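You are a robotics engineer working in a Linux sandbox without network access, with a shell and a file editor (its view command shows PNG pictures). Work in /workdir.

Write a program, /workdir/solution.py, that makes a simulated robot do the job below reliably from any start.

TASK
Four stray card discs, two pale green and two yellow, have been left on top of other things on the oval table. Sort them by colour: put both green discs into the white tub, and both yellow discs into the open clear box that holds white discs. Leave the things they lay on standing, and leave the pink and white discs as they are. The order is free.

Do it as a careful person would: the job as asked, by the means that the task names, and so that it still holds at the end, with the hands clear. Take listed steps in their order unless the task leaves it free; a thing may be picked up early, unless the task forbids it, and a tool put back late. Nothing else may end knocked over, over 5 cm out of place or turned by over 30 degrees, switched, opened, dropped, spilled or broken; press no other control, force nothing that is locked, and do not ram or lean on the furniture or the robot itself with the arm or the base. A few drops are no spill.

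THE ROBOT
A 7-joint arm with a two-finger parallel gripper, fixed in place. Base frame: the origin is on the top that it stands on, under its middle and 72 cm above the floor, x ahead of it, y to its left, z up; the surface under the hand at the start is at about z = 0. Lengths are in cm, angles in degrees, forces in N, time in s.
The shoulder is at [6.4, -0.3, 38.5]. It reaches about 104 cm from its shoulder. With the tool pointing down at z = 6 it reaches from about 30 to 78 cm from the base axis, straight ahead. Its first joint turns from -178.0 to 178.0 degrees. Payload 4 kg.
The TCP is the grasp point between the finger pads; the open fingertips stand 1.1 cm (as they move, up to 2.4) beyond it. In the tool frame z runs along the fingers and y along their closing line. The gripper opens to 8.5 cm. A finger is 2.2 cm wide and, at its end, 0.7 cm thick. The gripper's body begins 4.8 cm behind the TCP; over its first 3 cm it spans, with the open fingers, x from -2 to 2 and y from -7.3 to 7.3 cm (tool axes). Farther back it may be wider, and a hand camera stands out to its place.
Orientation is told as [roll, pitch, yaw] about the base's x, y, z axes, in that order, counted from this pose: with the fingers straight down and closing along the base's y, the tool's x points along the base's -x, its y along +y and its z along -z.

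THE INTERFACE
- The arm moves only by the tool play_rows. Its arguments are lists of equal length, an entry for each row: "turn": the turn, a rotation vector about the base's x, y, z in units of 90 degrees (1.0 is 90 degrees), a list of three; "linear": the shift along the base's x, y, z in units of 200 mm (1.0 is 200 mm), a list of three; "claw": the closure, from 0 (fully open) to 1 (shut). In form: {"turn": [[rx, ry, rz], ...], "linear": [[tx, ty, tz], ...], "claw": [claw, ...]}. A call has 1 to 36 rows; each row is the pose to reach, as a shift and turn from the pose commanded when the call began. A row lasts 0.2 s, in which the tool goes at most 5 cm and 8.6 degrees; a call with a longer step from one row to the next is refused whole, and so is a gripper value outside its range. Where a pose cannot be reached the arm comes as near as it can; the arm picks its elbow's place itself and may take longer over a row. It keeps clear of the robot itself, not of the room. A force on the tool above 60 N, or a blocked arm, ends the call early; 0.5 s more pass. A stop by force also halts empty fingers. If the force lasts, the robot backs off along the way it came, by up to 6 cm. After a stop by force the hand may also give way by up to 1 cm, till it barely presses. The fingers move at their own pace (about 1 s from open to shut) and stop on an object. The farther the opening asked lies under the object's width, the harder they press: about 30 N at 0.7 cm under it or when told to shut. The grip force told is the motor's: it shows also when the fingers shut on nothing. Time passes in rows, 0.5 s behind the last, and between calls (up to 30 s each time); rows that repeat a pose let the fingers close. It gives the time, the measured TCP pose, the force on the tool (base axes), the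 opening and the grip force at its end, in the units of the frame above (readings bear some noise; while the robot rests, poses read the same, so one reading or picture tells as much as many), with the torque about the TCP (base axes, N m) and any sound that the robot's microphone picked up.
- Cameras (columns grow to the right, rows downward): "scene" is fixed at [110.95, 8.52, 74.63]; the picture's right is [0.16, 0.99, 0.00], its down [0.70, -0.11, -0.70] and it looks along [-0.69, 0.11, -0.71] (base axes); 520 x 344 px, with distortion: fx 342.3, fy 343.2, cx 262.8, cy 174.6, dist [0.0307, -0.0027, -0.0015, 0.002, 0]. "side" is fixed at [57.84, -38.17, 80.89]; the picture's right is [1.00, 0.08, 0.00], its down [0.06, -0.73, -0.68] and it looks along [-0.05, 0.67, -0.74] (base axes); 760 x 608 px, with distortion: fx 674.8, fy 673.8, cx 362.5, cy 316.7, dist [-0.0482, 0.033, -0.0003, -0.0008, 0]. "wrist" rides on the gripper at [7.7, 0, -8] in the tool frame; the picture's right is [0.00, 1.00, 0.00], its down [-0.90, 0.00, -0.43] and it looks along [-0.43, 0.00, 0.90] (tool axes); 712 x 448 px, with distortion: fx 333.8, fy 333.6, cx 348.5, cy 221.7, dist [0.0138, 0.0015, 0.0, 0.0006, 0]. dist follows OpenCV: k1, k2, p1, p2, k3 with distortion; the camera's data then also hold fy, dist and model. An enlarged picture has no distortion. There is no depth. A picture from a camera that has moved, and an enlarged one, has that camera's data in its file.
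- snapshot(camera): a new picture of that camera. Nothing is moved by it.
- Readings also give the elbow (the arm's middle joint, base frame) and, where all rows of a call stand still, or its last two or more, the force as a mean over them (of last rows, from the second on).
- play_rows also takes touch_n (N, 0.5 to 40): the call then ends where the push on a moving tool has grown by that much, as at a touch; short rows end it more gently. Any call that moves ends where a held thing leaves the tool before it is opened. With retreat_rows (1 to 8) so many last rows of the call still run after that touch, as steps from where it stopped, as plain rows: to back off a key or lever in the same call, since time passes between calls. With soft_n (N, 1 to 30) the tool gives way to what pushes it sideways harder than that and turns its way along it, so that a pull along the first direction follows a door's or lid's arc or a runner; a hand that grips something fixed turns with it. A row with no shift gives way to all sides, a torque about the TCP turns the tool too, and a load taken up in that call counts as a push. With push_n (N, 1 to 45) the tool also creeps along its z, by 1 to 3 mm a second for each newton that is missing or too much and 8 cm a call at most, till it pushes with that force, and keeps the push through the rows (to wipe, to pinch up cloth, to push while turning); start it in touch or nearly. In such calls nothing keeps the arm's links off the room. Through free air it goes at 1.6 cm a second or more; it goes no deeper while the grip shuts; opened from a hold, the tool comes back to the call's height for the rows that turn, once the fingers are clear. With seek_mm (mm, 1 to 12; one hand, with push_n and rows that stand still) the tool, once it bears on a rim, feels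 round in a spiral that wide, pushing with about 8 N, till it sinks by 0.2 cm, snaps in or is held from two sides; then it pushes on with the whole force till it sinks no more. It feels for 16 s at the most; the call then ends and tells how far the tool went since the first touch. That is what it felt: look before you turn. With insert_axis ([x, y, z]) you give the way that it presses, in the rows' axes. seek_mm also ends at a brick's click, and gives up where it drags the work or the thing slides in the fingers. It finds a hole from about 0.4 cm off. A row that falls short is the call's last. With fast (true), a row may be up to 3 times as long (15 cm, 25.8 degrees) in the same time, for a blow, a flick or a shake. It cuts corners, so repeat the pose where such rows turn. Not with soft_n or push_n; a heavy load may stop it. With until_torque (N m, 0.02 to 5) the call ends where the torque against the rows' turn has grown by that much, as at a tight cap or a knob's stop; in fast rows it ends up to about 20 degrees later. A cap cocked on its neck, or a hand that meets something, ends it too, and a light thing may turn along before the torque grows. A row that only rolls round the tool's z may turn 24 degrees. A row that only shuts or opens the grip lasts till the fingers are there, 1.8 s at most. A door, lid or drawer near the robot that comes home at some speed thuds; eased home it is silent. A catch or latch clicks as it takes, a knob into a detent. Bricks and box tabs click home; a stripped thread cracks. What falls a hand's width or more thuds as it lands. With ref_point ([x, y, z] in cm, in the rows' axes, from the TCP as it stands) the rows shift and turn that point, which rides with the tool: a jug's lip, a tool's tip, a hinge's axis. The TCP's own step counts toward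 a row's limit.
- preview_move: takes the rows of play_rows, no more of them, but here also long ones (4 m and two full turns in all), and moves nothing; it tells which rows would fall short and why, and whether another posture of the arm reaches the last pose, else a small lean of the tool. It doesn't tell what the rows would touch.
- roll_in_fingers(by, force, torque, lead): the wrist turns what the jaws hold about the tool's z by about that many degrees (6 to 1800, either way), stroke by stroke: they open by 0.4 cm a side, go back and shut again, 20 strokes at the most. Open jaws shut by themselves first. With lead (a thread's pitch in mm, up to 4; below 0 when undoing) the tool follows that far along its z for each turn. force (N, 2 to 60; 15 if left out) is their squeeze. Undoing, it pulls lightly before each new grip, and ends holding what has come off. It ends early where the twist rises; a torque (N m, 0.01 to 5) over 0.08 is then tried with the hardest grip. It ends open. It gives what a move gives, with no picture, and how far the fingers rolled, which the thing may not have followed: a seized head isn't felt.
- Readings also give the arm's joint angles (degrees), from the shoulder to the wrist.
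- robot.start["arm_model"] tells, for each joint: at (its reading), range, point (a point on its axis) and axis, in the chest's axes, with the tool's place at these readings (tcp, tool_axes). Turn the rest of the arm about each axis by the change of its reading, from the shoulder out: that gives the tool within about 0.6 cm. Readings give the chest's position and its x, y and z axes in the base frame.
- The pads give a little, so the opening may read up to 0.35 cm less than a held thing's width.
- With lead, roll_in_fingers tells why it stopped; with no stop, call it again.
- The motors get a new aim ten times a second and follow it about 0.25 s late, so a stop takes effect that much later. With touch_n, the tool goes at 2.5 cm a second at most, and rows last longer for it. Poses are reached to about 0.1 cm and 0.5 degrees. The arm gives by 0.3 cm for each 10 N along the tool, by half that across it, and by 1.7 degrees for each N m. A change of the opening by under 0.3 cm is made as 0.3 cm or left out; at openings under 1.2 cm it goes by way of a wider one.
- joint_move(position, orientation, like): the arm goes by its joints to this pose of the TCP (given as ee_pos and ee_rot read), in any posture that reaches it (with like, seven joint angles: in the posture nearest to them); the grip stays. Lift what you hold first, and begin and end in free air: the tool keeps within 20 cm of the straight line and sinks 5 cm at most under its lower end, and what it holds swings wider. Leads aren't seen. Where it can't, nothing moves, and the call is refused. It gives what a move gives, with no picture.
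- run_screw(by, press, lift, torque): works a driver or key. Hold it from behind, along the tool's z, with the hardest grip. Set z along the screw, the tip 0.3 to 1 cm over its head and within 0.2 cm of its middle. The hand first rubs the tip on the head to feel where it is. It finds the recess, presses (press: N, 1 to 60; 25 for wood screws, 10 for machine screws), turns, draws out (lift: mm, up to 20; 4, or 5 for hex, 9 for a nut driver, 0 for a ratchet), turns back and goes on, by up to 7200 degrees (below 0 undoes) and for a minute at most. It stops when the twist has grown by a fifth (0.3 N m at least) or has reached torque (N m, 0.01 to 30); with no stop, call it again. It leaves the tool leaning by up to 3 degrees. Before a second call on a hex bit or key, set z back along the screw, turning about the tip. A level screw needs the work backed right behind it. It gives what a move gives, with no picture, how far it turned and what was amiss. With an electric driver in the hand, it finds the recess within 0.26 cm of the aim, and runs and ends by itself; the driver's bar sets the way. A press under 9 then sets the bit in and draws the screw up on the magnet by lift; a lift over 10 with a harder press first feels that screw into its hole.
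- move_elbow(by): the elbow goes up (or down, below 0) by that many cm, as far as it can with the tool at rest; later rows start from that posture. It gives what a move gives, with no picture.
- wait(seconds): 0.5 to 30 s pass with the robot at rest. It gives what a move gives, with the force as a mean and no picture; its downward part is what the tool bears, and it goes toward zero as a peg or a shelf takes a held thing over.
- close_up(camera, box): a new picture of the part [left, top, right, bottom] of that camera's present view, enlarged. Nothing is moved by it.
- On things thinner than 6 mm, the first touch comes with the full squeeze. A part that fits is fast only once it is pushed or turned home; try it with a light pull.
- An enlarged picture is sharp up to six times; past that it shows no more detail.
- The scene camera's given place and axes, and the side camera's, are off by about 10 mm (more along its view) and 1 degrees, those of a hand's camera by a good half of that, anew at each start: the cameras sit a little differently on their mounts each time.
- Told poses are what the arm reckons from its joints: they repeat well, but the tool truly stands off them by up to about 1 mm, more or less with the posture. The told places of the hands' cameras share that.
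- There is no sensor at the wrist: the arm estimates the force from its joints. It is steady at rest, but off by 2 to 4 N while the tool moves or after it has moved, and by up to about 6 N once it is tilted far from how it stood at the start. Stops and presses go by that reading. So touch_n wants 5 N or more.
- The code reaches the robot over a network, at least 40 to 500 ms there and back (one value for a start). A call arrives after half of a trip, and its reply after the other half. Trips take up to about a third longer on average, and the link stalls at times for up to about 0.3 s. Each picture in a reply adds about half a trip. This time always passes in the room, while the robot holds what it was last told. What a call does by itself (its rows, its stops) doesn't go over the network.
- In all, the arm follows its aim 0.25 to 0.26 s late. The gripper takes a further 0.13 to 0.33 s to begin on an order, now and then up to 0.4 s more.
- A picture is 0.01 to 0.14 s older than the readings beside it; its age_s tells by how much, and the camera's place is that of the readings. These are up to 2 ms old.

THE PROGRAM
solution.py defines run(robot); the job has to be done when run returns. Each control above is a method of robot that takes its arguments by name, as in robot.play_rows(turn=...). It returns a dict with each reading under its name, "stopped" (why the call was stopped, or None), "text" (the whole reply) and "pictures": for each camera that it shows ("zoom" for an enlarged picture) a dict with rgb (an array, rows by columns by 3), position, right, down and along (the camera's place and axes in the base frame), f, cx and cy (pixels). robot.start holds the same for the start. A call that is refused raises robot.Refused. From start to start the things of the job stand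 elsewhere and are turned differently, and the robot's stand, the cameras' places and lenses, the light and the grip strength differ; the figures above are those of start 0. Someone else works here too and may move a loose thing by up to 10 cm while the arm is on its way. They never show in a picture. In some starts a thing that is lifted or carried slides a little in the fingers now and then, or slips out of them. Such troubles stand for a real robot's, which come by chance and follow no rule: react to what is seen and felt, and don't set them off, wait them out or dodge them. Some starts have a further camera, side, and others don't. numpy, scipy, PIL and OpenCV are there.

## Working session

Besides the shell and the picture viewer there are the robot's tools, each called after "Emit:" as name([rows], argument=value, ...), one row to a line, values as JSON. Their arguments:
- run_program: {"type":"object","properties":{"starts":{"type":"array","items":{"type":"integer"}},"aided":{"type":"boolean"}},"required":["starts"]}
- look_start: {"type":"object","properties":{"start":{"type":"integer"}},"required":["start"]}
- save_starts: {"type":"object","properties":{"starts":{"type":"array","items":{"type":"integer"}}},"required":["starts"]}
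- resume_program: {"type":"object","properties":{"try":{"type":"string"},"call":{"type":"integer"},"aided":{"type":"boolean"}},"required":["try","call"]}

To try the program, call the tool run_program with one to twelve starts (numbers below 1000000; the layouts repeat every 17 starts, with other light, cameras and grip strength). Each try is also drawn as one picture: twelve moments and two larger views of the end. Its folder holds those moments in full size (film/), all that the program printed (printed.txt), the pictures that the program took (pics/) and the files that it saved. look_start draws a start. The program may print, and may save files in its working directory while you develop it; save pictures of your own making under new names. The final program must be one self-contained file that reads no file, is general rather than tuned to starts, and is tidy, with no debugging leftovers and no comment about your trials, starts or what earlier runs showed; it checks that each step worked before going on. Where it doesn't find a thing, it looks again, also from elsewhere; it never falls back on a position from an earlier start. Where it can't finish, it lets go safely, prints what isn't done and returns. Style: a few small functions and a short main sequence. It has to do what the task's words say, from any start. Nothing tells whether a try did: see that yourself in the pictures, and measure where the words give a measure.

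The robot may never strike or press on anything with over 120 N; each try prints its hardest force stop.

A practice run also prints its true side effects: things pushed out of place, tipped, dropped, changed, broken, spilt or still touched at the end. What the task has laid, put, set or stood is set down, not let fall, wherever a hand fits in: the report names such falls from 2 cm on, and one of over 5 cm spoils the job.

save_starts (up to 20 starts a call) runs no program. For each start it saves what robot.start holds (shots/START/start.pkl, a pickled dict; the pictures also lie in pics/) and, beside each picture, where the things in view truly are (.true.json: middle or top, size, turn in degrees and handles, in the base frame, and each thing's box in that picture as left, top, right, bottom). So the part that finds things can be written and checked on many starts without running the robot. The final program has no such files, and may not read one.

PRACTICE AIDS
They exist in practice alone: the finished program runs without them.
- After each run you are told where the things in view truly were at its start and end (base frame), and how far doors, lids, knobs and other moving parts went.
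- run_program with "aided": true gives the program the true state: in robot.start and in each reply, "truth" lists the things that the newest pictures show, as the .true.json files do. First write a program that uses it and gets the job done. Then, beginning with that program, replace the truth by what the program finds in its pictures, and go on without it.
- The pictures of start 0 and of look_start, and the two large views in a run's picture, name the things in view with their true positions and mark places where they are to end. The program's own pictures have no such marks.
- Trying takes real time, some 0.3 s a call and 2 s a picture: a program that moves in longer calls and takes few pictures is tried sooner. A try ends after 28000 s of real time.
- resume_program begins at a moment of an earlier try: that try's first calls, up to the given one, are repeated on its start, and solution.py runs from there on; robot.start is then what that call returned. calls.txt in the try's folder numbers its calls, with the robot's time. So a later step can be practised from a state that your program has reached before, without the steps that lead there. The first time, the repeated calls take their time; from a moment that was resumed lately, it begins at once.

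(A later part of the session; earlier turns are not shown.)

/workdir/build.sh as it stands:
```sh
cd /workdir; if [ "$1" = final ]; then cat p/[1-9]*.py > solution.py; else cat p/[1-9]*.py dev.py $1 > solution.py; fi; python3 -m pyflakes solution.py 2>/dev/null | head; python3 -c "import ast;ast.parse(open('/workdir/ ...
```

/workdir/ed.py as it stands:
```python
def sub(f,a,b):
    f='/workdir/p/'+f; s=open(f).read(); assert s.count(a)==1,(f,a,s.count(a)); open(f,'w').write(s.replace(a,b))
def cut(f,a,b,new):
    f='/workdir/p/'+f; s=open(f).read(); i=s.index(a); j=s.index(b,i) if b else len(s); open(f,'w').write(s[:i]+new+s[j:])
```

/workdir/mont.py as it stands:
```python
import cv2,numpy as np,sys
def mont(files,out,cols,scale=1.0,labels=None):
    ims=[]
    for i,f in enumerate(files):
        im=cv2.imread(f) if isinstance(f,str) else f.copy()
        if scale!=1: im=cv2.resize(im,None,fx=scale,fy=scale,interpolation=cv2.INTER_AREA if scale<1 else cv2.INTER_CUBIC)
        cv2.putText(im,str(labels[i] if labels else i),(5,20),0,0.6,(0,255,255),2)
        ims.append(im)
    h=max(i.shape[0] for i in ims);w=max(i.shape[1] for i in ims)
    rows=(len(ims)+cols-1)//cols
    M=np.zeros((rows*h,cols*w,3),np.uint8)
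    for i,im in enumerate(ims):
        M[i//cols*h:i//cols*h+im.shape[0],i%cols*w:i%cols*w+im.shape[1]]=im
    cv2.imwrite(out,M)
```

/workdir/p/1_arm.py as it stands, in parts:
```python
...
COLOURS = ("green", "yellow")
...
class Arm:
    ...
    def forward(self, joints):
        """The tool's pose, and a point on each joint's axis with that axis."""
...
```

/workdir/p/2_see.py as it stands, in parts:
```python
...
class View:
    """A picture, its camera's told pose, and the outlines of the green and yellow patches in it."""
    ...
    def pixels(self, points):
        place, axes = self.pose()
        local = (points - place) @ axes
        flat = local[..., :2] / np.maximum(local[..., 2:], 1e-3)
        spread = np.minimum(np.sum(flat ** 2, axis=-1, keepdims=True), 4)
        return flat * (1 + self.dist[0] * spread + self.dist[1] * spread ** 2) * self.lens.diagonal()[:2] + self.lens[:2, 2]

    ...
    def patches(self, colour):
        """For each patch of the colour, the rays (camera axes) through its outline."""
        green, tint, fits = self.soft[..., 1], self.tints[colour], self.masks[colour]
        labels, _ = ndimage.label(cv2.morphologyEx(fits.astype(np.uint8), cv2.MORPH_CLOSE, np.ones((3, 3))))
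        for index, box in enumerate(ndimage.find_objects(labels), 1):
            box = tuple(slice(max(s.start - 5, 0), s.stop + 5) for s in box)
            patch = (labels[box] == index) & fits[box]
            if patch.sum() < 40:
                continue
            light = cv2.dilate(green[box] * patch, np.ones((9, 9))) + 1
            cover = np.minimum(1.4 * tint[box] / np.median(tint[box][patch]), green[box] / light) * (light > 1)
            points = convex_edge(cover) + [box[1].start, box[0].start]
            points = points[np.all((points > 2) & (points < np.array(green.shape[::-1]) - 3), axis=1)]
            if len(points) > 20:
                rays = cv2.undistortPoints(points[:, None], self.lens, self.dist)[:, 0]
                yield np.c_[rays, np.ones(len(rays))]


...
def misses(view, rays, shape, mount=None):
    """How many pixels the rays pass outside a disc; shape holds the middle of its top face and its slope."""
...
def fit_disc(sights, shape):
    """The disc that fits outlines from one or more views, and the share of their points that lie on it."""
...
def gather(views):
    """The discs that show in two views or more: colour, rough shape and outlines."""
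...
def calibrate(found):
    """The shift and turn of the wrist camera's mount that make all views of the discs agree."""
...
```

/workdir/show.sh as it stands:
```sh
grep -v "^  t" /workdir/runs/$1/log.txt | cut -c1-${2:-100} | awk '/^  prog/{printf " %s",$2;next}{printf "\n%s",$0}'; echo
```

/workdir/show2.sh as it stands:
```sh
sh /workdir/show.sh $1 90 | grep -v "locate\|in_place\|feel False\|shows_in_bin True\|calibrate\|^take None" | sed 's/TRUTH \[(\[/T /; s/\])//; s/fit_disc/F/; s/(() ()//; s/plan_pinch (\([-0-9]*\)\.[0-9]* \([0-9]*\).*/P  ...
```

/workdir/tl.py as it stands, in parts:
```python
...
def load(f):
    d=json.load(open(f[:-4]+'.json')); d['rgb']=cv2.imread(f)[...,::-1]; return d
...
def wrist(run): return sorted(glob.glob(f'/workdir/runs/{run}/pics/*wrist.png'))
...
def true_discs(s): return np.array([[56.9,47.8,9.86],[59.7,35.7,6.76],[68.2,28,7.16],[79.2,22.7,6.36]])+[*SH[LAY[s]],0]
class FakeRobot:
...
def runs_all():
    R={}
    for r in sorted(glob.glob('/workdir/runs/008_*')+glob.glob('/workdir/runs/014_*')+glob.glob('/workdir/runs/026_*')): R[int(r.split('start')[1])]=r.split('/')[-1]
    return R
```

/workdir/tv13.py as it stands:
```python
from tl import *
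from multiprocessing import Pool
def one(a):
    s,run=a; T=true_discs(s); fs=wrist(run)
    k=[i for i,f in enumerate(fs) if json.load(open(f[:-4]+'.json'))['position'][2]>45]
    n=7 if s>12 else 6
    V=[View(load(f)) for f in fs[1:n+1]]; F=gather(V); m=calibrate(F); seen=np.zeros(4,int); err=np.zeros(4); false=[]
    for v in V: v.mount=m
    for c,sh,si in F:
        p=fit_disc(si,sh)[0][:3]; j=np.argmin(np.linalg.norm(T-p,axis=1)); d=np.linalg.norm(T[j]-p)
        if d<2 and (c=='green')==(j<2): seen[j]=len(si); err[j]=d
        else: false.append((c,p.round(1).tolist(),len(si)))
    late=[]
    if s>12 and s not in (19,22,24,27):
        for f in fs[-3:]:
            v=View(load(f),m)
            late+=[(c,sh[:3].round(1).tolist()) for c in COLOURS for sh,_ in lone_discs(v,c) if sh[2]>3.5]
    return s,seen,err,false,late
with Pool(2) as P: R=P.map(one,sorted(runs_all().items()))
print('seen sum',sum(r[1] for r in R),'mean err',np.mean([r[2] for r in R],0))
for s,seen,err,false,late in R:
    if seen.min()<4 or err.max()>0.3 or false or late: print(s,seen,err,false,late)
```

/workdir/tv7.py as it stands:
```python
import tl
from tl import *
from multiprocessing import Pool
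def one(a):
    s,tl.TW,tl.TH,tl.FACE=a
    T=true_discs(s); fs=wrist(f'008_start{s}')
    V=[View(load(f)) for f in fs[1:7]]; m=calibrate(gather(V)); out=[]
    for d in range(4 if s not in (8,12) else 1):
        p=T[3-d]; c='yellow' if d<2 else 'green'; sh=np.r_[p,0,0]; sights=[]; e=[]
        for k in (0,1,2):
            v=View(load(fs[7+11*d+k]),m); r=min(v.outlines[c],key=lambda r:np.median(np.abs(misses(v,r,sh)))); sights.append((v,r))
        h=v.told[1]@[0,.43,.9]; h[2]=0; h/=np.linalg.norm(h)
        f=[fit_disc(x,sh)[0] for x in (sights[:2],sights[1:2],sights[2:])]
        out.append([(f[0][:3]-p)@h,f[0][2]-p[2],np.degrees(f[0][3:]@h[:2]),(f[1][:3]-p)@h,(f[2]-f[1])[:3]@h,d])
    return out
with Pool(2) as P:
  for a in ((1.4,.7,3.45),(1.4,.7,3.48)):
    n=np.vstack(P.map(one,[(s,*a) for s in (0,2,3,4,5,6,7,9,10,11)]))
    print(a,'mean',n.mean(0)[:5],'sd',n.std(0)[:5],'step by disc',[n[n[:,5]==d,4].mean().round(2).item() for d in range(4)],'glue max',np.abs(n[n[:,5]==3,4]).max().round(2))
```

View /workdir/m1.png

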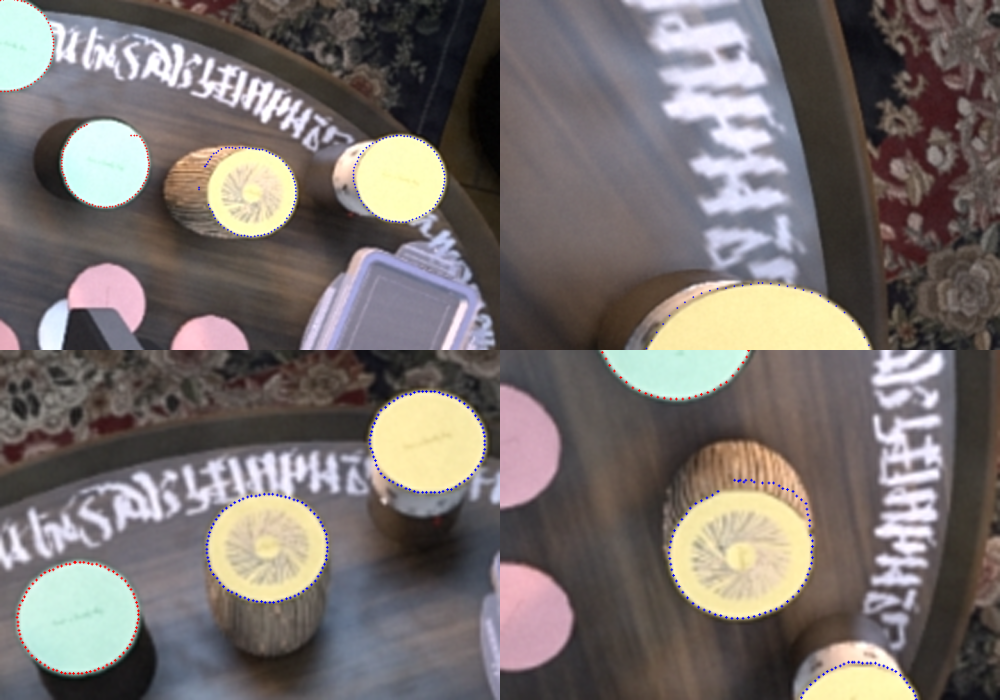

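```bash
cd /workdir && cp p/2_see.py /tmp/2_see_a.py && cat > tv15.py <<'E'
from tl import *
from multiprocessing import Pool
def one(a):
    s,run=a; T=true_discs(s); fs=wrist(run); n=7 if s>12 else 6
    V=[View(load(f)) for f in fs[1:n+1]]; m=calibrate(gather(V)); r=np.full((n,4),np.nan)
    for i,v in enumerate(V):
        v.mount=m
        for j,p in enumerate(T):
            px=v.pixels(p)
            if 30<px[0]<680 and 30<px[1]<418:
                r[i,j]=max([np.mean(np.abs(misses(v,o,np.r_[p,0,0]))<1.5) for o in v.outlines[COLOURS[j//2]]]+[0])
    return s,np.nanmean(r,0),np.nanmin(r,0)
with Pool(2) as P: R=P.map(one,sorted(runs_all().items()))
print('mean',np.mean([r[1] for r in R],0).round(3).tolist())
for s,a,b in R:
    if a.min()<0.9: print(s,a,b)
E
python3 tv15.py; python3 - <<'E'
from ed import *
sub('2_see.py','''            if patch.sum() < 40:
                continue
''','''            if patch.sum() < 40:
                continue
            redness = self.soft[box][..., 0] / (green[box] + 1)
            patch &= redness < np.median(redness[patch]) + 0.04
''')
E
python3 tv15.py
```

```text
mean [0.965, 0.958, 0.965, 0.93]
3 [1.   0.82 0.96 1.  ] [1.   0.38 0.84 1.  ]
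6 [0.97 0.97 0.73 0.75] [0.92 0.79 0.49 0.52]
10 [0.74 0.66 0.98 0.97] [0.31 0.35 0.86 0.91]
13 [0.9  0.84 1.   0.98] [0.56 0.59 1.   0.92]
14 [0.99 1.   0.97 0.72] [0.97 1.   0.86 0.25]
17 [0.96 0.88 0.99 0.98] [0.83 0.71 0.92 0.94]
18 [0.99 0.96 1.   0.74] [0.96 0.88 1.   0.15]
21 [1.  1.  1.  0.9] [1.   1.   1.   0.44]
22 [0.94 0.98 0.75 0.65] [0.87 0.88 0.51 0.24]
23 [0.91 0.91 0.8  0.89] [0.71 0.78 0.46 0.83]
27 [0.99 1.   1.   0.75] [0.95 1.   0.99 0.31]
29 [1.   1.   1.   0.84] [0.99 1.   1.   0.46]
mean [0.965, 0.958, 0.966, 0.93]
3 [1.   0.82 0.96 1.  ] [1.   0.38 0.84 1.  ]
6 [0.96 0.97 0.73 0.75] [0.92 0.79 0.49 0.52]
10 [0.74 0.66 0.98 0.97] [0.31 0.35 0.86 0.91]
13 [0.9  0.84 1.   0.98] [0.56 0.59 1.   0.92]
14 [0.99 1.   0.97 0.72] [0.97 1.   0.86 0.25]
17 [0.96 0.88 0.99 0.98] [0.83 0.71 0.92 0.94]
18 [0.99 0.96 1.   0.74] [0.96 0.88 1.   0.15]
21 [1.  1.  1.  0.9] [1.   1.   1.   0.44]
22 [0.95 0.98 0.75 0.65] [0.89 0.88 0.51 0.24]
23 [0.89 0.91 0.81 0.89] [0.67 0.78 0.46 0.83]
27 [0.99 1.   1.   0.76] [0.95 1.   0.99 0.31]
29 [1.   1.   1.   0.84] [0.99 1.   1.   0.46]
```

```bash
cd /workdir && python3 - <<'E'
from tl import *
W=wrist('026_start24'); T=true_discs(24)
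for i in range(1,9):
    v=View(load(W[i])); o=min(v.outlines['yellow'],key=lambda o:np.median(np.abs(misses(v,o,np.r_[T[2],0,0])))); f=fit_disc([(v,o)],np.r_[T[2],0,0]); print(i,f[0][:3]-T[2],round(f[1],2),end=' | ')
E
python3 tv13.py | head -1; python3 tv7.py | head -1; sh build.sh
```

```text
1 [ 0.01 -0.23 -0.69] 1.0 | 2 [ 0.   -0.28 -0.31] 1.0 | 3 [ 0.1  -0.23 -0.41] 1.0 | 4 [-0.16  0.18 -0.38] 1.0 | 5 [-0.1   0.72  1.14] 0.89 | 6 [ 0.   -0.25 -0.4 ] 1.0 | 7 [-0.34 -0.17  0.2 ] 0.96 | 8 [-0.24  0.05  0.32] 0.87 | seen sum [147 183 184 175] mean err [0.14 0.11 0.11 0.13]
(1.4, 0.7, 3.45) mean [-0.04  0.05  0.09  0.07  0.01] sd [0.08 0.05 0.16 0.08 0.04] step by disc [-0.02, 0.05, 0.01, 0.01] glue max 0.07
810 solution.py
```

Emit:
run_program(starts=[8,17,18,24,31,32,33,34,35,36,37,38], aided=true)

```text
start 8: the program ran to its end; ended at 393 s after 194 calls; force stops 0; side effects: none; picture: runs/029_start8/film.png
truly, at the start (base frame, cm): card disc middle [75.7, 19.1, 6.3], turned -45.0 degrees; purple-seal clip box middle [56.7, -4.9, 3.4], turned -39.0 degrees; card disc middle [64.7, 24.4, 7.1], turned -45.0 degrees; card disc middle [56.2, 32.2, 6.7], turned -45.0 degrees; storage tub middle [29.8, 41.1, 5.8], turned -32.0 degrees; card disc middle [53.4, 44.2, 9.8], turned -45.0 degrees; glue stick cap middle [53.4, 44.2, 8.3], turned -45.0 degrees; card disc middle [29.3, 37.8, 0.4], turned 134.0 degrees; card disc middle [34.8, 25.8, 0.1], turned -43.0 degrees; card disc middle [38.9, 27.7, 0.2], turned -109.0 degrees; card disc middle [27.9, 24.7, 0.1], turned -118.0 degrees; card disc middle [33.3, 20.2, 0.3], turned 13.0 degrees; card disc middle [37.8, 20.1, 0.6], turned -29.0 degrees; card disc middle [30.2, 46.0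, 0.4], turned 140.0 degrees; card disc middle [40.3, 21.9, 0.2], turned 115.0 degrees; card disc middle [27.5, 18.9, 0.3], turned 55.0 degrees
truly, at the end (base frame, cm): card disc middle [58.8, -6.0, 1.2], turned 13.0 degrees; purple-seal clip box middle [56.7, -4.8, 3.4], turned -39.0 degrees; card disc middle [59.4, -6.6, 1.4], turned 26.0 degrees; card disc middle [31.0, 41.6, 0.5], turned 125.0 degrees; storage tub middle [29.8, 41.1, 5.8], turned -32.0 degrees; card disc middle [30.4, 43.5, 0.7], turned 139.0 degrees; glue stick cap middle [53.4, 44.2, 8.3], turned -45.0 degrees
truly, parts that move: dial turns from 0 (shut) to 355 (open) degrees: 0 at the start, 0 to 0 on the way, 0 at the end; purple lid two-dot clip turns from 90 (shut) to 0 (open) degrees: -5 at the start, -5 to -5 on the way, -5 at the end; purple lid one-dot clip turns from 90 (shut) to 0 (open) degrees: -4 at the start, -4 to -4 on the way, -4 at the end; purple lid four-dot clip turns from 90 (shut) to 0 (open) degrees: 6 at the start, 6 to 6 on the way, 6 at the end; purple lid three-dot clip turns from 90 (shut) to 0 (open) degrees: 12 at the start, 12 to 12 on the way, 12 at the end

start 17: the program ran to its end; ended at 392 s after 197 calls; force stops 0; side effects: none; picture: runs/029_start17/film.png
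truly, at the start (base frame, cm): card disc middle [79.2, 22.7, 6.3], turned -45.0 degrees; purple-seal clip box middle [60.3, -1.3, 3.4], turned -39.0 degrees; card disc middle [68.2, 28.0, 7.1], turned -45.0 degrees; card disc middle [59.7, 35.7, 6.7], turned -45.0 degrees; storage tub middle [33.3, 44.6, 5.8], turned -32.0 degrees; card disc middle [56.9, 47.8, 9.8], turned -45.0 degrees; card disc middle [62.4, -2.4, 1.1], turned -150.0 degrees; card disc middle [62.4, -2.5, 0.9], turned 30.0 degrees; card disc middle [62.4, -2.4, 0.7], turned 50.0 degrees; purple lid three-dot clip middle [67.2, 1.9, 0.6], turned to 12.0 degrees (shut 90.0, open 0.0); card disc middle [41.4, 7.1, 0.1], turned 137.0 degrees; card disc middle [54.5, 11.3, 0.1], turned 36.0 degrees; card disc middle [56.7, 11.7, 0.2], turned 63.0 degrees; card disc middle [47.9, 13.0, 0.7], turned -178.0 degrees; card disc middle [37.8, 7.1, 0.3], turned -47.0 degrees; card disc middle [48.4, 13.1, 0.6], turned -75.0 degrees
truly, at the end (base frame, cm): card disc middle [59.1, 0.5, 1.2], turned 89.0 degrees; purple-seal clip box middle [60.3, -1.3, 3.4], turned -39.0 degrees; card disc middle [62.8, -2.4, 1.3], turned 11.0 degrees; card disc middle [33.7, 46.2, 0.5], turned -62.0 degrees; storage tub middle [33.3, 44.6, 5.8], turned -32.0 degrees; card disc middle [33.8, 46.1, 0.7], turned 126.0 degrees; glue stick cap middle [56.2, 47.0, 8.3], turned -45.0 degrees
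truly, parts that move: purple lid three-dot clip turns from 90 (shut) to 0 (open) degrees: 12 at the start, 12 to 12 on the way, 12 at the end; dial turns from 0 (shut) to 355 (open) degrees: 0 at the start, 0 to 0.1 on the way, 0.1 at the end; purple lid two-dot clip turns from 90 (shut) to 0 (open) degrees: -5 at the start, -5 to -5 on the way, -5 at the end; purple lid one-dot clip turns from 90 (shut) to 0 (open) degrees: -4 at the start, -4 to -4 on the way, -4 at the end; purple lid four-dot clip turns from 90 (shut) to 0 (open) degrees: 6 at the start, 6 to 6 on the way, 6 at the end

start 18: the program ran to its end; ended at 350 s after 190 calls; force stops 0; side effects: none; picture: runs/029_start18/film.png
truly, at the start (base frame, cm): card disc middle [72.1, 22.7, 6.3], turned -45.0 degrees; purple-seal clip box middle [53.2, -1.3, 3.4], turned -39.0 degrees; card disc middle [61.2, 28.0, 7.1], turned -45.0 degrees; card disc middle [52.7, 35.7, 6.7], turned -45.0 degrees; storage tub middle [26.2, 44.6, 5.8], turned -32.0 degrees; card disc middle [49.8, 47.7, 9.8], turned -45.0 degrees; card disc middle [34.2, 23.6, 0.6], turned -29.0 degrees; card disc middle [33.9, 22.0, 0.5], turned 176.0 degrees; card disc middle [36.8, 25.5, 0.2], turned 115.0 degrees; card disc middle [37.0, 19.8, 0.5], turned 33.0 degrees; card disc middle [29.8, 23.8, 0.3], turned 13.0 degrees; card disc middle [35.3, 31.3, 0.2], turned -109.0 degrees; glue stick cap middle [49.8, 47.7, 8.3], turned -45.0 degrees; card disc middle [31.3, 29.4, 0.1], turned -43.0 degrees; card disc middle [29.5, 17.7, 0.6], turned -32.0 degrees; card disc middle [33.6, 17.4, 0.2], turned 179.0 degrees
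truly, at the end (base frame, cm): card disc middle [52.1, 0.4, 1.1], turned 79.0 degrees; purple-seal clip box middle [53.2, -1.3, 3.4], turned -39.0 degrees; card disc middle [52.0, 0.5, 1.2], turned 75.0 degrees; card disc middle [26.8, 46.3, 0.5], turned -72.0 degrees; storage tub middle [26.2, 44.6, 5.8], turned -32.0 degrees; card disc middle [26.7, 46.5, 0.7], turned 125.0 degrees
truly, parts that move: dial turns from 0 (shut) to 355 (open) degrees: 0 at the start, 0 to 0.1 on the way, 0.1 at the end; purple lid two-dot clip turns from 90 (shut) to 0 (open) degrees: -5 at the start, -5 to -5 on the way, -5 at the end; purple lid one-dot clip turns from 90 (shut) to 0 (open) degrees: -4 at the start, -4 to -4 on the way, -4 at the end; purple lid four-dot clip turns from 90 (shut) to 0 (open) degrees: 6 at the start, 6 to 6 on the way, 6 at the end; purple lid three-dot clip turns from 90 (shut) to 0 (open) degrees: 12 at the start, 12 to 12 on the way, 12 at the end

start 24: the program ran to its end; ended at 326 s after 190 calls; force stops 0; side effects: none; picture: runs/029_start24/film.png
truly, at the start (base frame, cm): card disc middle [72.1, 22.7, 6.3], turned -45.0 degrees; purple-seal clip box middle [53.2, -1.3, 3.4], turned -39.0 degrees; card disc middle [61.2, 28.0, 7.1], turned -45.0 degrees; card disc middle [52.7, 35.7, 6.7], turned -45.0 degrees; storage tub middle [26.2, 44.6, 5.8], turned -32.0 degrees; card disc middle [49.8, 47.7, 9.8], turned -45.0 degrees; card disc middle [55.3, -2.4, 1.1], turned -150.0 degrees; card disc middle [55.3, -2.5, 0.9], turned 30.0 degrees
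truly, at the end (base frame, cm): card disc middle [54.9, -1.8, 1.2], turned -134.0 degrees; purple-seal clip box middle [53.2, -1.3, 3.4], turned -39.0 degrees; card disc middle [51.4, 1.0, 1.2], turned -118.0 degrees; card disc middle [27.5, 45.5, 0.5], turned 125.0 degrees; storage tub middle [26.2, 44.6, 5.8], turned -32.0 degrees; card disc middle [28.0, 46.8, 0.7], turned -70.0 degrees
truly, parts that move: dial turns from 0 (shut) to 355 (open) degrees: 0 at the start, 0 to 1.5 on the way, 1 at the end; purple lid two-dot clip turns from 90 (shut) to 0 (open) degrees: -5 at the start, -5 to -5 on the way, -5 at the end; purple lid one-dot clip turns from 90 (shut) to 0 (open) degrees: -4 at the start, -4 to -4 on the way, -4 at the end; purple lid four-dot clip turns from 90 (shut) to 0 (open) degrees: 6 at the start, 6 to 6 on the way, 6 at the end; purple lid three-dot clip turns from 90 (shut) to 0 (open) degrees: 12 at the start, 12 to 12 on the way, 12 at the end

start 31: the program ran to its end; ended at 349 s after 192 calls; force stops 0; side effects: none; picture: runs/029_start31/film.png
truly, at the start (base frame, cm): card disc middle [72.1, 22.7, 6.3], turned -45.0 degrees; purple-seal clip box middle [53.2, -1.3, 3.4], turned -39.0 degrees; card disc middle [61.2, 28.0, 7.1], turned -45.0 degrees; card disc middle [52.7, 35.7, 6.7], turned -45.0 degrees; storage tub middle [26.2, 44.6, 5.8], turned -32.0 degrees; card disc middle [49.8, 47.7, 9.8], turned -45.0 degrees; flask cup middle [53.0, 36.1, 3.3], turned -45.0 degrees; glue stick middle [49.8, 47.7, 4.5], turned -45.0 degrees; card disc middle [35.3, 31.3, 0.2], turned -109.0 degrees; card disc middle [36.8, 25.5, 0.2], turned 115.0 degrees; ball of twine middle [61.2, 28.0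, 3.5], turned -45.0 degrees; card disc middle [48.8, 23.7, 0.3], turned -126.0 degrees; card disc middle [34.2, 23.6, 0.6], turned -29.0 degrees; card disc middle [45.0, 22.4, 0.2], turned -82.0 degrees; card disc middle [31.3, 29.4, 0.1], turned -43.0 degrees; card disc middle [33.9, 22.0, 0.5], turned 176.0 degrees
truly, at the end (base frame, cm): card disc middle [52.1, 0.4, 1.1], turned 79.0 degrees; purple-seal clip box middle [53.2, -1.3, 3.4], turned -39.0 degrees; card disc middle [52.3, 0.3, 1.2], turned 76.0 degrees; card disc middle [27.2, 46.5, 0.5], turned -73.0 degrees; storage tub middle [26.2, 44.6, 5.8], turned -32.0 degrees; card disc middle [26.7, 46.5, 0.7], turned 125.0 degrees
truly, parts that move: dial turns from 0 (shut) to 355 (open) degrees: 0 at the start, 0 to 1.2 on the way, 1 at the end; purple lid two-dot clip turns from 90 (shut) to 0 (open) degrees: -5 at the start, -5 to -5 on the way, -5 at the end; purple lid one-dot clip turns from 90 (shut) to 0 (open) degrees: -4 at the start, -4 to -4 on the way, -4 at the end; purple lid four-dot clip turns from 90 (shut) to 0 (open) degrees: 6 at the start, 6 to 6 on the way, 6 at the end; purple lid three-dot clip turns from 90 (shut) to 0 (open) degrees: 12 at the start, 12 to 12 on the way, 12 at the end

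start 32: the program ran to its end; ended at 388 s after 197 calls; force stops 0; side effects: none; picture: runs/029_start32/film.png
truly, at the start (base frame, cm): card disc middle [75.7, 19.1, 6.3], turned -45.0 degrees; purple-seal clip box middle [56.7, -4.8, 3.4], turned -39.0 degrees; card disc middle [64.7, 24.4, 7.1], turned -45.0 degrees; card disc middle [56.2, 32.2, 6.7], turned -45.0 degrees; storage tub middle [29.8, 41.1, 5.8], turned -32.0 degrees; card disc middle [53.4, 44.2, 9.8], turned -45.0 degrees; card disc middle [58.9, -5.9, 1.1], turned -150.0 degrees; card disc middle [58.9, -6.0, 0.9], turned 30.0 degrees; card disc middle [58.8, -5.9, 0.8], turned -35.0 degrees; purple lid three-dot clip middle [63.7, -1.7, 0.6], turned to 12.0 degrees (shut 90.0, open 0.0); card disc middle [53.2, 8.2, 0.2], turned 63.0 degrees; card disc middle [51.0, 7.8, 0.1], turned 36.0 degrees; card disc middle [57.8, 11.4, 0.2], turned -90.0 degrees; card disc middle [44.4, 9.5, 0.7], turned -178.0 degrees; card disc middle [44.9, 9.6, 0.6], turned -75.0 degrees; purple lid two-dot clip middle [67.1, 9.1, 0.9], turned to -5.0 degrees (shut 90.0, open 0.0)
truly, at the end (base frame, cm): card disc middle [55.5, -3.0, 1.2], turned 76.0 degrees; purple-seal clip box middle [56.7, -4.8, 3.4], turned -39.0 degrees; card disc middle [58.4, -5.3, 1.3], turned -136.0 degrees; card disc middle [29.8, 43.5, 0.5], turned -40.0 degrees; storage tub middle [29.8, 41.1, 5.8], turned -32.0 degrees; card disc middle [31.4, 43.4, 0.7], turned -71.0 degrees; glue stick cap middle [53.4, 44.2, 8.3], turned -45.0 degrees
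truly, parts that move: purple lid three-dot clip turns from 90 (shut) to 0 (open) degrees: 12 at the start, 12 to 12 on the way, 12 at the end; purple lid two-dot clip turns from 90 (shut) to 0 (open) degrees: -5 at the start, -5 to -5 on the way, -5 at the end; dial turns from 0 (shut) to 355 (open) degrees: 0 at the start, 0 to 1 on the way, 0.8 at the end; purple lid one-dot clip turns from 90 (shut) to 0 (open) degrees: -4 at the start, -4 to -4 on the way, -4 at the end; purple lid four-dot clip turns from 90 (shut) to 0 (open) degrees: 6 at the start, 6 to 6 on the way, 6 at the end

start 33: the program ran to its end; ended at 379 s after 195 calls; force stops 0; side effects: none; picture: runs/029_start33/film.png
truly, at the start (base frame, cm): card disc middle [75.7, 19.1, 6.3], turned -45.0 degrees; purple-seal clip box middle [56.7, -4.8, 3.4], turned -39.0 degrees; card disc middle [64.7, 24.4, 7.1], turned -45.0 degrees; card disc middle [56.2, 32.2, 6.7], turned -45.0 degrees; storage tub middle [29.8, 41.1, 5.8], turned -32.0 degrees; card disc middle [53.4, 44.2, 9.8], turned -45.0 degrees; card disc middle [58.9, -5.9, 1.1], turned -150.0 degrees; card disc middle [58.9, -6.0, 0.9], turned 30.0 degrees; card disc middle [58.8, -5.9, 0.8], turned -35.0 degrees; purple lid three-dot clip middle [63.7, -1.7, 0.6], turned to 12.0 degrees (shut 90.0, open 0.0); card disc middle [51.0, 7.8, 0.1], turned 36.0 degrees; card disc middle [53.2, 8.2, 0.2], turned 63.0 degrees; card disc middle [44.4, 9.5, 0.7], turned -178.0 degrees; card disc middle [37.9, 3.6, 0.1], turned 137.0 degrees; card disc middle [44.9, 9.6, 0.6], turned -75.0 degrees; card disc middle [42.5, 10.4, 0.7], turned 123.0 degrees
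truly, at the end (base frame, cm): card disc middle [55.7, -3.2, 1.1], turned 75.0 degrees; purple-seal clip box middle [56.7, -4.8, 3.4], turned -39.0 degrees; card disc middle [55.6, -3.1, 1.2], turned 78.0 degrees; card disc middle [30.6, 43.2, 0.5], turned -70.0 degrees; storage tub middle [29.8, 41.1, 5.8], turned -32.0 degrees; card disc middle [30.4, 43.1, 0.7], turned 125.0 degrees; glue stick cap middle [53.4, 44.2, 8.3], turned -45.0 degrees
truly, parts that move: purple lid three-dot clip turns from 90 (shut) to 0 (open) degrees: 12 at the start, 12 to 12 on the way, 12 at the end; dial turns from 0 (shut) to 355 (open) degrees: 0 at the start, 0 to 1 on the way, 1 at the end; purple lid two-dot clip turns from 90 (shut) to 0 (open) degrees: -5 at the start, -5 to -5 on the way, -5 at the end; purple lid one-dot clip turns from 90 (shut) to 0 (open) degrees: -4 at the start, -4 to -4 on the way, -4 at the end; purple lid four-dot clip turns from 90 (shut) to 0 (open) degrees: 6 at the start, 6 to 6 on the way, 6 at the end

start 34: the program ran to its end; ended at 385 s after 195 calls; force stops 0; side effects: none; picture: runs/029_start34/film.png
truly, at the start (base frame, cm): card disc middle [79.2, 22.7, 6.3], turned -45.0 degrees; purple-seal clip box middle [60.3, -1.3, 3.4], turned -39.0 degrees; card disc middle [68.2, 28.0, 7.1], turned -45.0 degrees; card disc middle [59.7, 35.7, 6.7], turned -45.0 degrees; storage tub middle [33.3, 44.6, 5.8], turned -32.0 degrees; card disc middle [56.9, 47.8, 9.8], turned -45.0 degrees; card disc middle [43.9, 25.5, 0.2], turned 115.0 degrees; card disc middle [41.3, 23.6, 0.6], turned -29.0 degrees; card disc middle [44.0, 19.8, 0.5], turned 33.0 degrees; card disc middle [41.0, 22.0, 0.5],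 turned 176.0 degrees; card disc middle [52.1, 22.4, 0.2], turned -82.0 degrees; card disc middle [42.4, 31.3, 0.2], turned -109.0 degrees; flask cup middle [60.1, 36.1, 3.3], turned -45.0 degrees; card disc middle [50.0, 17.7, 0.3], turned 47.0 degrees; card disc middle [44.9, 16.7, 0.3], turned -49.0 degrees; card disc middle [55.8, 23.7, 0.3], turned -126.0 degrees
truly, at the end (base frame, cm): card disc middle [58.7, 0.7, 1.0], turned 81.0 degrees; purple-seal clip box middle [60.3, -1.3, 3.4], turned -39.0 degrees; card disc middle [59.1, 0.5, 1.2], turned 76.0 degrees; card disc middle [33.3, 47.1, 0.5], turned -31.0 degrees; storage tub middle [33.3, 44.6, 5.8], turned -32.0 degrees; card disc middle [33.9, 47.0, 0.7], turned 140.0 degrees
truly, parts that move: dial turns from 0 (shut) to 355 (open) degrees: 0 at the start, 0 to 1.6 on the way, 1 at the end; purple lid two-dot clip turns from 90 (shut) to 0 (open) degrees: -5 at the start, -5 to -5 on the way, -5 at the end; purple lid one-dot clip turns from 90 (shut) to 0 (open) degrees: -4 at the start, -4 to -4 on the way, -4 at the end; purple lid four-dot clip turns from 90 (shut) to 0 (open) degrees: 6 at the start, 6 to 6 on the way, 6 at the end; purple lid three-dot clip turns from 90 (shut) to 0 (open) degrees: 12 at the start, 12 to 12 on the way, 12 at the end

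start 35: the program ran to its end; ended at 310 s after 184 calls; force stops 0; side effects: none; picture: runs/029_start35/film.png
truly, at the start (base frame, cm): card disc middle [72.1, 22.7, 6.3], turned -45.0 degrees; purple-seal clip box middle [53.2, -1.3, 3.4], turned -39.0 degrees; card disc middle [61.2, 28.0, 7.1], turned -45.0 degrees; card disc middle [52.7, 35.7, 6.7], turned -45.0 degrees; storage tub middle [26.2, 44.6, 5.8], turned -32.0 degrees; card disc middle [49.8, 47.7, 9.8], turned -45.0 degrees; card disc middle [55.3, -2.4, 1.1], turned -150.0 degrees; card disc middle [55.3, -2.5, 0.9], turned 30.0 degrees; purple lid three-dot clip middle [60.1, 1.9, 0.6], turned to 12.0 degrees (shut 90.0, open 0.0); card disc middle [49.7, 11.7, 0.2], turned 63.0 degrees; clip lid middle [67.5, 7.4, 0.5], turned 37.0 degrees; card disc middle [47.4, 11.3, 0.1], turned 36.0 degrees; purple lid two-dot clip middle [63.6, 12.6, 0.9], turned to -5.0 degrees (shut 90.0, open 0.0); purple lid four-dot clip middle [71.4, 2.2, 0.7], turned to 6.0 degrees (shut 90.0, open 0.0); card disc middle [54.3, 14.9, 0.2], turned -90.0 degrees; card disc middle [40.8, 13.0, 0.7], turned -178.0 degrees
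truly, at the end (base frame, cm): card disc middle [54.9, -1.8, 1.2], turned -124.0 degrees; purple-seal clip box middle [53.2, -1.3, 3.4], turned -39.0 degrees; card disc middle [55.2, -2.0, 1.3], turned -139.0 degrees; card disc middle [26.1, 47.3, 0.5], turned -41.0 degrees; storage tub middle [26.2, 44.6, 5.8], turned -32.0 degrees; card disc middle [26.8, 47.1, 0.7], turned 140.0 degrees; glue stick cap middle [49.8, 47.8, 8.3], turned -45.0 degrees
truly, parts that move: purple lid three-dot clip turns from 90 (shut) to 0 (open) degrees: 12 at the start, 12 to 12 on the way, 12 at the end; purple lid two-dot clip turns from 90 (shut) to 0 (open) degrees: -5 at the start, -5 to -5 on the way, -5 at the end; purple lid four-dot clip turns from 90 (shut) to 0 (open) degrees: 6 at the start, 6 to 6 on the way, 6 at the end; dial turns from 0 (shut) to 355 (open) degrees: 0 at the start, 0 to 0.3 on the way, 0.3 at the end; purple lid one-dot clip turns from 90 (shut) to 0 (open) degrees: -4 at the start, -4 to -4 on the way, -4 at the end

start 36: the program ran to its end; ended at 341 s after 193 calls; force stops 0; side effects: none; picture: runs/029_start36/film.png
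truly, at the start (base frame, cm): card disc middle [75.7, 19.1, 6.3], turned -45.0 degrees; purple-seal clip box middle [56.7, -4.9, 3.4], turned -39.0 degrees; card disc middle [64.7, 24.4, 7.1], turned -45.0 degrees; card disc middle [56.2, 32.2, 6.7], turned -45.0 degrees; storage tub middle [29.8, 41.1, 5.8], turned -32.0 degrees; card disc middle [53.4, 44.2, 9.8], turned -45.0 degrees; glue stick cap middle [53.4, 44.2, 8.3], turned -45.0 degrees; card disc middle [38.9, 27.7, 0.2], turned -109.0 degrees; card disc middle [34.8, 25.8, 0.1], turned -43.0 degrees; card disc middle [37.8, 20.1, 0.6], turned -29.0 degrees; card disc middle [40.3, 21.9, 0.2], turned 115.0 degrees; card disc middle [33.3, 20.2, 0.3], turned 13.0 degrees; card disc middle [37.4, 18.4, 0.5], turned 176.0 degrees; card disc middle [27.9, 24.7, 0.1], turned -118.0 degrees; card disc middle [29.3, 37.8, 0.4], turned 134.0 degrees; card disc middle [40.5, 16.3, 0.5], turned 33.0 degrees
truly, at the end (base frame, cm): card disc middle [55.7, -3.2, 1.1], turned 75.0 degrees; purple-seal clip box middle [56.7, -4.8, 3.4], turned -39.0 degrees; card disc middle [55.3, -2.8, 1.2], turned 76.0 degrees; card disc middle [29.8, 43.4, 0.5], turned -40.0 degrees; storage tub middle [29.8, 41.1, 5.8], turned -32.0 degrees; card disc middle [30.4, 43.4, 0.7], turned 140.0 degrees; glue stick cap middle [52.9, 43.7, 8.3], turned -46.0 degrees
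truly, parts that move: dial turns from 0 (shut) to 355 (open) degrees: 0 at the start, 0 to 1.3 on the way, 0.8 at the end; purple lid two-dot clip turns from 90 (shut) to 0 (open) degrees: -5 at the start, -5 to -5 on the way, -5 at the end; purple lid one-dot clip turns from 90 (shut) to 0 (open) degrees: -4 at the start, -4 to -4 on the way, -4 at the end; purple lid four-dot clip turns from 90 (shut) to 0 (open) degrees: 6 at the start, 6 to 6 on the way, 6 at the end; purple lid three-dot clip turns from 90 (shut) to 0 (open) degrees: 12 at the start, 12 to 12 on the way, 12 at the end

start 37: the program ran to its end; ended at 377 s after 196 calls; force stops 0; side effects: none; picture: runs/029_start37/film.png
truly, at the start (base frame, cm): card disc middle [79.2, 22.6, 6.3], turned -45.0 degrees; purple-seal clip box middle [60.3, -1.3, 3.4], turned -39.0 degrees; card disc middle [68.2, 27.9, 7.1], turned -45.0 degrees; card disc middle [59.8, 35.7, 6.7], turned -45.0 degrees; storage tub middle [33.3, 44.6, 5.8], turned -32.0 degrees; card disc middle [56.9, 47.7, 9.8], turned -45.0 degrees; card disc middle [31.5, 28.2, 0.1], turned -118.0 degrees; card disc middle [38.4, 29.4, 0.1], turned -43.0 degrees; card disc middle [36.8, 23.8, 0.3], turned 13.0 degrees; card disc middle [31.1, 22.5, 0.3], turned 55.0 degrees; card disc middle [41.3, 23.6, 0.6], turned -29.0 degrees; card disc middle [42.4, 31.3, 0.2], turned -109.0 degrees; card disc middle [41.0, 22.0, 0.5], turned 176.0 degrees; card disc middle [43.9, 25.5, 0.2], turned 115.0 degrees; card disc middle [32.9, 41.4, 0.4], turned 134.0 degrees; card disc middle [36.6, 17.7, 0.6], turned -32.0 degrees
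truly, at the end (base frame, cm): card disc middle [61.9, -1.8, 1.2], turned -137.0 degrees; purple-seal clip box middle [60.3, -1.3, 3.4], turned -39.0 degrees; card disc middle [62.1, -2.0, 1.3], turned -124.0 degrees; card disc middle [34.4, 45.4, 0.5], turned 116.0 degrees; storage tub middle [33.3, 44.6, 5.8], turned -32.0 degrees; card disc middle [34.3, 45.0, 0.7], turned -69.0 degrees; glue stick cap middle [56.9, 47.7, 8.3], turned -45.0 degrees
truly, parts that move: dial turns from 0 (shut) to 355 (open) degrees: 0 at the start, 0 to 0.6 on the way, 0.2 at the end; purple lid two-dot clip turns from 90 (shut) to 0 (open) degrees: -5 at the start, -5 to -5 on the way, -5 at the end; purple lid one-dot clip turns from 90 (shut) to 0 (open) degrees: -4 at the start, -4 to -4 on the way, -4 at the end; purple lid four-dot clip turns from 90 (shut) to 0 (open) degrees: 6 at the start, 6 to 6 on the way, 6 at the end; purple lid three-dot clip turns from 90 (shut) to 0 (open) degrees: 12 at the start, 12 to 12 on the way, 12 at the end

start 38: the program ran to its end; ended at 354 s after 190 calls; force stops 0; side effects: none; picture: runs/029_start38/film.png
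truly, at the start (base frame, cm): card disc middle [72.1, 22.7, 6.3], turned -45.0 degrees; purple-seal clip box middle [53.2, -1.3, 3.4], turned -39.0 degrees; card disc middle [61.2, 28.0, 7.1], turned -45.0 degrees; card disc middle [52.7, 35.7, 6.7], turned -45.0 degrees; storage tub middle [26.2, 44.6, 5.8], turned -32.0 degrees; card disc middle [49.8, 47.7, 9.8], turned -45.0 degrees; card disc middle [25.8, 41.4, 0.4], turned 134.0 degrees; card disc middle [26.6, 49.5, 0.4], turned 140.0 degrees; card disc middle [24.4, 28.2, 0.1], turned -118.0 degrees; card disc middle [31.3, 29.4, 0.1], turned -43.0 degrees; glue stick cap middle [49.8, 47.7, 8.3], turned -45.0 degrees; card disc middle [35.3, 31.3, 0.2], turned -109.0 degrees; card disc middle [24.0, 22.5, 0.3], turned 55.0 degrees
truly, at the end (base frame, cm): card disc middle [52.2, 0.3, 1.1], turned 76.0 degrees; purple-seal clip box middle [53.2, -1.3, 3.4], turned -39.0 degrees; card disc middle [51.7, 0.7, 1.2], turned -122.0 degrees; card disc middle [26.3, 46.2, 0.5], turned -57.0 degrees; storage tub middle [26.2, 44.6, 5.8], turned -32.0 degrees; card disc middle [27.1, 46.4, 0.7], turned 127.0 degrees
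truly, parts that move: dial turns from 0 (shut) to 355 (open) degrees: 0 at the start, 0 to 1.3 on the way, 1 at the end; purple lid two-dot clip turns from 90 (shut) to 0 (open) degrees: -5 at the start, -5 to -5 on the way, -5 at the end; purple lid one-dot clip turns from 90 (shut) to 0 (open) degrees: -4 at the start, -4 to -4 on the way, -4 at the end; purple lid four-dot clip turns from 90 (shut) to 0 (open) degrees: 6 at the start, 6 to 6 on the way, 6 at the end; purple lid three-dot clip turns from 90 (shut) to 0 (open) degrees: 12 at the start, 12 to 12 on the way, 12 at the end
```

```bash
cd /workdir && for s in 17 36 8 32 33 35 37; do sh show2.sh 029_start$s | tail -n 3 | head -1 | cut -d'|' -f4- | cut -c30-230; done; cat runs/029_*/printed.txt | sort | uniq -c; cat tv11.py
```

```text
.  ] 1.00 0.10 0.07|T 59.8,35.8,6.7],0 0.15|T 60.0,35.9,6.7],0 0.37|pinch ((green [59.97 36.04  6.8   0.   -0.   0.43)|T 59.4,35.4,6.7],0 -0.01|draw_out ((green [59.46 35.55  6.8   0.   -0.   1.14)|T 5
.  ] 0.99 0.18 0.16 0.20|T 56.4,32.4,6.7],0 0.42|pinch ((green [56.45 32.46  6.88  0.01  0.   0.38)|T 56.0,31.8,6.7],0 0.01|draw_out ((green [56.03 31.92  6.88  0.01  0.   1.07)|T 55.0,30.5,6.7],0 -0.0
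.  ] 1.00 0.07 0.06|T 56.3,32.3,6.7],0 0.21|T 56.5,32.4,6.7],0 0.41|pinch ((green [56.48 32.53  6.81  0.    0.   0.39)|T 56.0,31.9,6.7],0 -0.02|draw_out ((green [56.05 31.96  6.81  0.    0.   1.11)|T 5
.  ] 0.98 0.20 0.19 0.22|T 56.4,32.4,6.7],0 0.45|pinch ((green [56.36 32.56  6.85  0.01  0.   0.35)|T 56.0,31.9,6.7],0 0.12|draw_out ((green [56.   32.09  6.85  0.01  0.   0.93)|T 55.0,30.6,6.7],0 0.01
.  ] 1.00 0.12 0.10|T 56.3,32.3,6.7],0 0.28|pinch ((green [56.39 32.47  6.78  0.    0.   0.32)|T 55.9,31.8,6.7],0 -0.02|draw_out ((green [55.96 31.9   6.78  0.    0.   1.04)|T 55.0,30.5,6.7],0 0.02|dra
.  ] 1.00 0.08|T 52.7,35.8,6.7],0 0.17|T 52.8,35.9,6.7],0 0.29|pinch ((green [53.   35.98  6.71  0.    0.   0.31)|T 52.4,35.4,6.7],0 0.08|draw_out ((green [52.67 35.46  6.71  0.    0.   0.93)|T 51.5,34
.  ] 1.00 0.10 0.09|T 59.8,35.8,6.7],0 0.18|T 60.0,35.9,6.7],0 0.40|pinch ((green [59.98 36.09  6.81  0.   -0.   0.40)|T 59.5,35.4,6.7],0 0.01|draw_out ((green [59.48 35.61  6.81  0.   -0.   1.09)|T 58
from tl import *
import re
arm=Arm(FakeRobot(0))
for run in sorted(glob.glob('runs/014_*')+glob.glob('runs/026_*')):
    out=[]; T=None
    for l in open(run+'/log.txt'):
        if l.startswith('  t'):
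            g=re.findall(r'\[([^\]]*)\]',l); P=np.array(g[0].split(),float); A=arm.forward(np.array(g[2].split(),float))[0][1]
        if l.startswith('TRUTH'):
            T=min((np.array(c) for c,_ in eval(l[6:])),key=lambda c:np.linalg.norm(c-P)); fresh=True
        if l.startswith('slide_under'): a=(T-P)@A; d=float(l.split()[1]); fresh=False
        if l.startswith('in_place'):
            b=(T-P)@A; out.append('%.1f/%.1f>%.1f,%.1f'%(d,5.9-a[2],5.9-np.hypot(b[2],b[0]),b[0]-a[0]) if fresh else '?')
        if l.startswith('arrive TROUBLE'): out.append('SLIP(%.1f)'%(5.9-a[2]))
    print(run[-7:],'  '.join(out))
```

```bash
cd /workdir && for s in 17 36 8 32 33 35 37; do sh show2.sh 029_start$s | grep -v "^$" | tail -n 2 | head -1 | sed 's/.*|F [^]]*\] //; s/|pinch ((green [^]]* \([0-9.]*\))/ depth \1/' | cut -c1-150; done; cat > tv11.py <<'E'
from tl import *
import re
arm=Arm(FakeRobot(0))
for run in sorted(g for a in sys.argv[1:] for g in glob.glob(f'runs/{a}_*')):
    out=[]; T=None
    for l in open(run+'/log.txt'):
        if l.startswith('  t'):
            g=re.findall(r'\[([^\]]*)\]',l); P=np.array(g[0].split(),float); A=arm.forward(np.array(g[2].split(),float))[0][1]
        if l.startswith('TRUTH'):
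            T=min((np.array(c) for c,_ in eval(l[6:])),key=lambda c:np.linalg.norm(c-P)); fresh=True
        if l.startswith(('pinch (','draw_out (')): a=(T-P)@A; d=float(l.split()[-1][:-1]); fresh=False
        if l.startswith('in_place'):
            b=(T-P)@A; out.append('%.1f>%.1f,%4.1f'%(d,5.9-np.hypot(b[2],b[0]),b[0]-a[0]) if fresh else '?')
        if l.startswith('arrive TROUBLE') and 'left the tool' in l: out.append('SLIP(%.1f)'%d)
    print(run[-7:],'  '.join(out))
E
python3 tv11.py 028 029
```

```text
1.00 0.07 0.08 0.06 0.09 0.10 0.09 0.11 0.08 0.08 0.10 0.08 depth 2.12|T 36.0,47.2,21.5],104|
1.00 0.06 0.08 0.09 0.08 0.10 0.10 0.08 0.14 0.15 0.10 0.10 depth 2.10|T 32.2,45.0,21.6],104|
1.00 0.01 0.03 0.04 0.01 0.04 -0.00 0.01 0.01 0.03 0.04 -0.01 depth 2.21|T 32.2,45.1,21.4],104|
1.00 0.07 0.10 0.12 0.12 0.04 0.07 0.07 0.12 0.11 0.12 0.12 depth 2.08|T 33.2,44.5,21.5],76|
1.00 -0.04 0.10 -0.01 0.09 0.02 0.12 depth 1.08|T 52.9,43.7,9.8],0 -0.06|draw_out ((green [53.02 43.69  9.84  0.    0.01 1.84)|T 52.5,43.0,9.8],4 0.11
0.99 0.10 0.13 0.17 0.09 0.14 0.14 0.15 0.14 0.13 0.17 0.14 depth 2.06|T 28.8,48.5,21.4],104|
1.00 0.16 0.09 0.11 0.15 0.15 0.15 0.13 0.12 0.14 0.16 0.16 depth 2.04|T 36.4,46.3,21.5],76|
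start19 2.6>2.6,-0.0  2.2>2.2,-0.0  2.7>2.8,-0.0  2.0>2.0,-0.0
start20 2.7>2.6,-0.0  2.4>2.3, 0.0  2.7>2.7,-0.1  2.0>2.1, 0.1
start22 2.5>2.1,-0.1  1.9>2.0,-0.2  2.7>2.4, 0.1  2.0>1.5,-0.9
start27 2.5>2.4, 0.0  2.1>1.9,-0.2  2.7>2.4, 0.1  2.0>2.0,-0.1
start17 2.6>2.7, 0.1  2.1>2.2, 0.1  2.7>2.6,-0.2  2.1>2.3,-0.1
start18 2.6>2.7,-0.0  2.1>2.2,-0.1  2.7>2.5, 0.1  2.0>2.1,-0.1
start24 2.5>2.6, 0.0  1.9>2.1,-0.0  2.5>2.7, 0.0  2.1>2.4,-0.1
start31 2.6>2.7, 0.0  2.1>2.2, 0.1  2.6>2.8,-0.2  2.1>2.3,-0.0
start32 2.5>2.6, 0.0  2.0>2.1, 0.1  2.6>2.7,-0.1  2.1>2.3,-0.1
start33 2.5>2.6, 0.2  2.0>2.2, 0.0  2.7>2.8,-0.1  2.6>2.8,-0.2
start34 2.5>2.7,-0.1  2.1>2.3,-0.2  2.6>2.9, 0.0  2.1>2.3, 0.2
start35 2.5>2.8,-0.1  2.0>2.3,-0.1  2.6>2.6, 0.1  2.1>2.2, 0.1
start36 2.5>2.6, 0.0  2.0>2.2,-0.0  2.7>2.8, 0.1  2.1>2.4, 0.1
start37 2.6>2.6, 0.0  2.1>2.3, 0.1  2.6>2.8, 0.0  2.0>2.3,-0.1
start38 2.5>2.7,-0.1  2.1>2.2, 0.1  2.6>2.7,-0.1  2.2>2.3, 0.0
_start8 2.6>2.6, 0.2  2.2>2.2, 0.1  2.7>2.7, 0.1  2.2>2.2,-0.1
```

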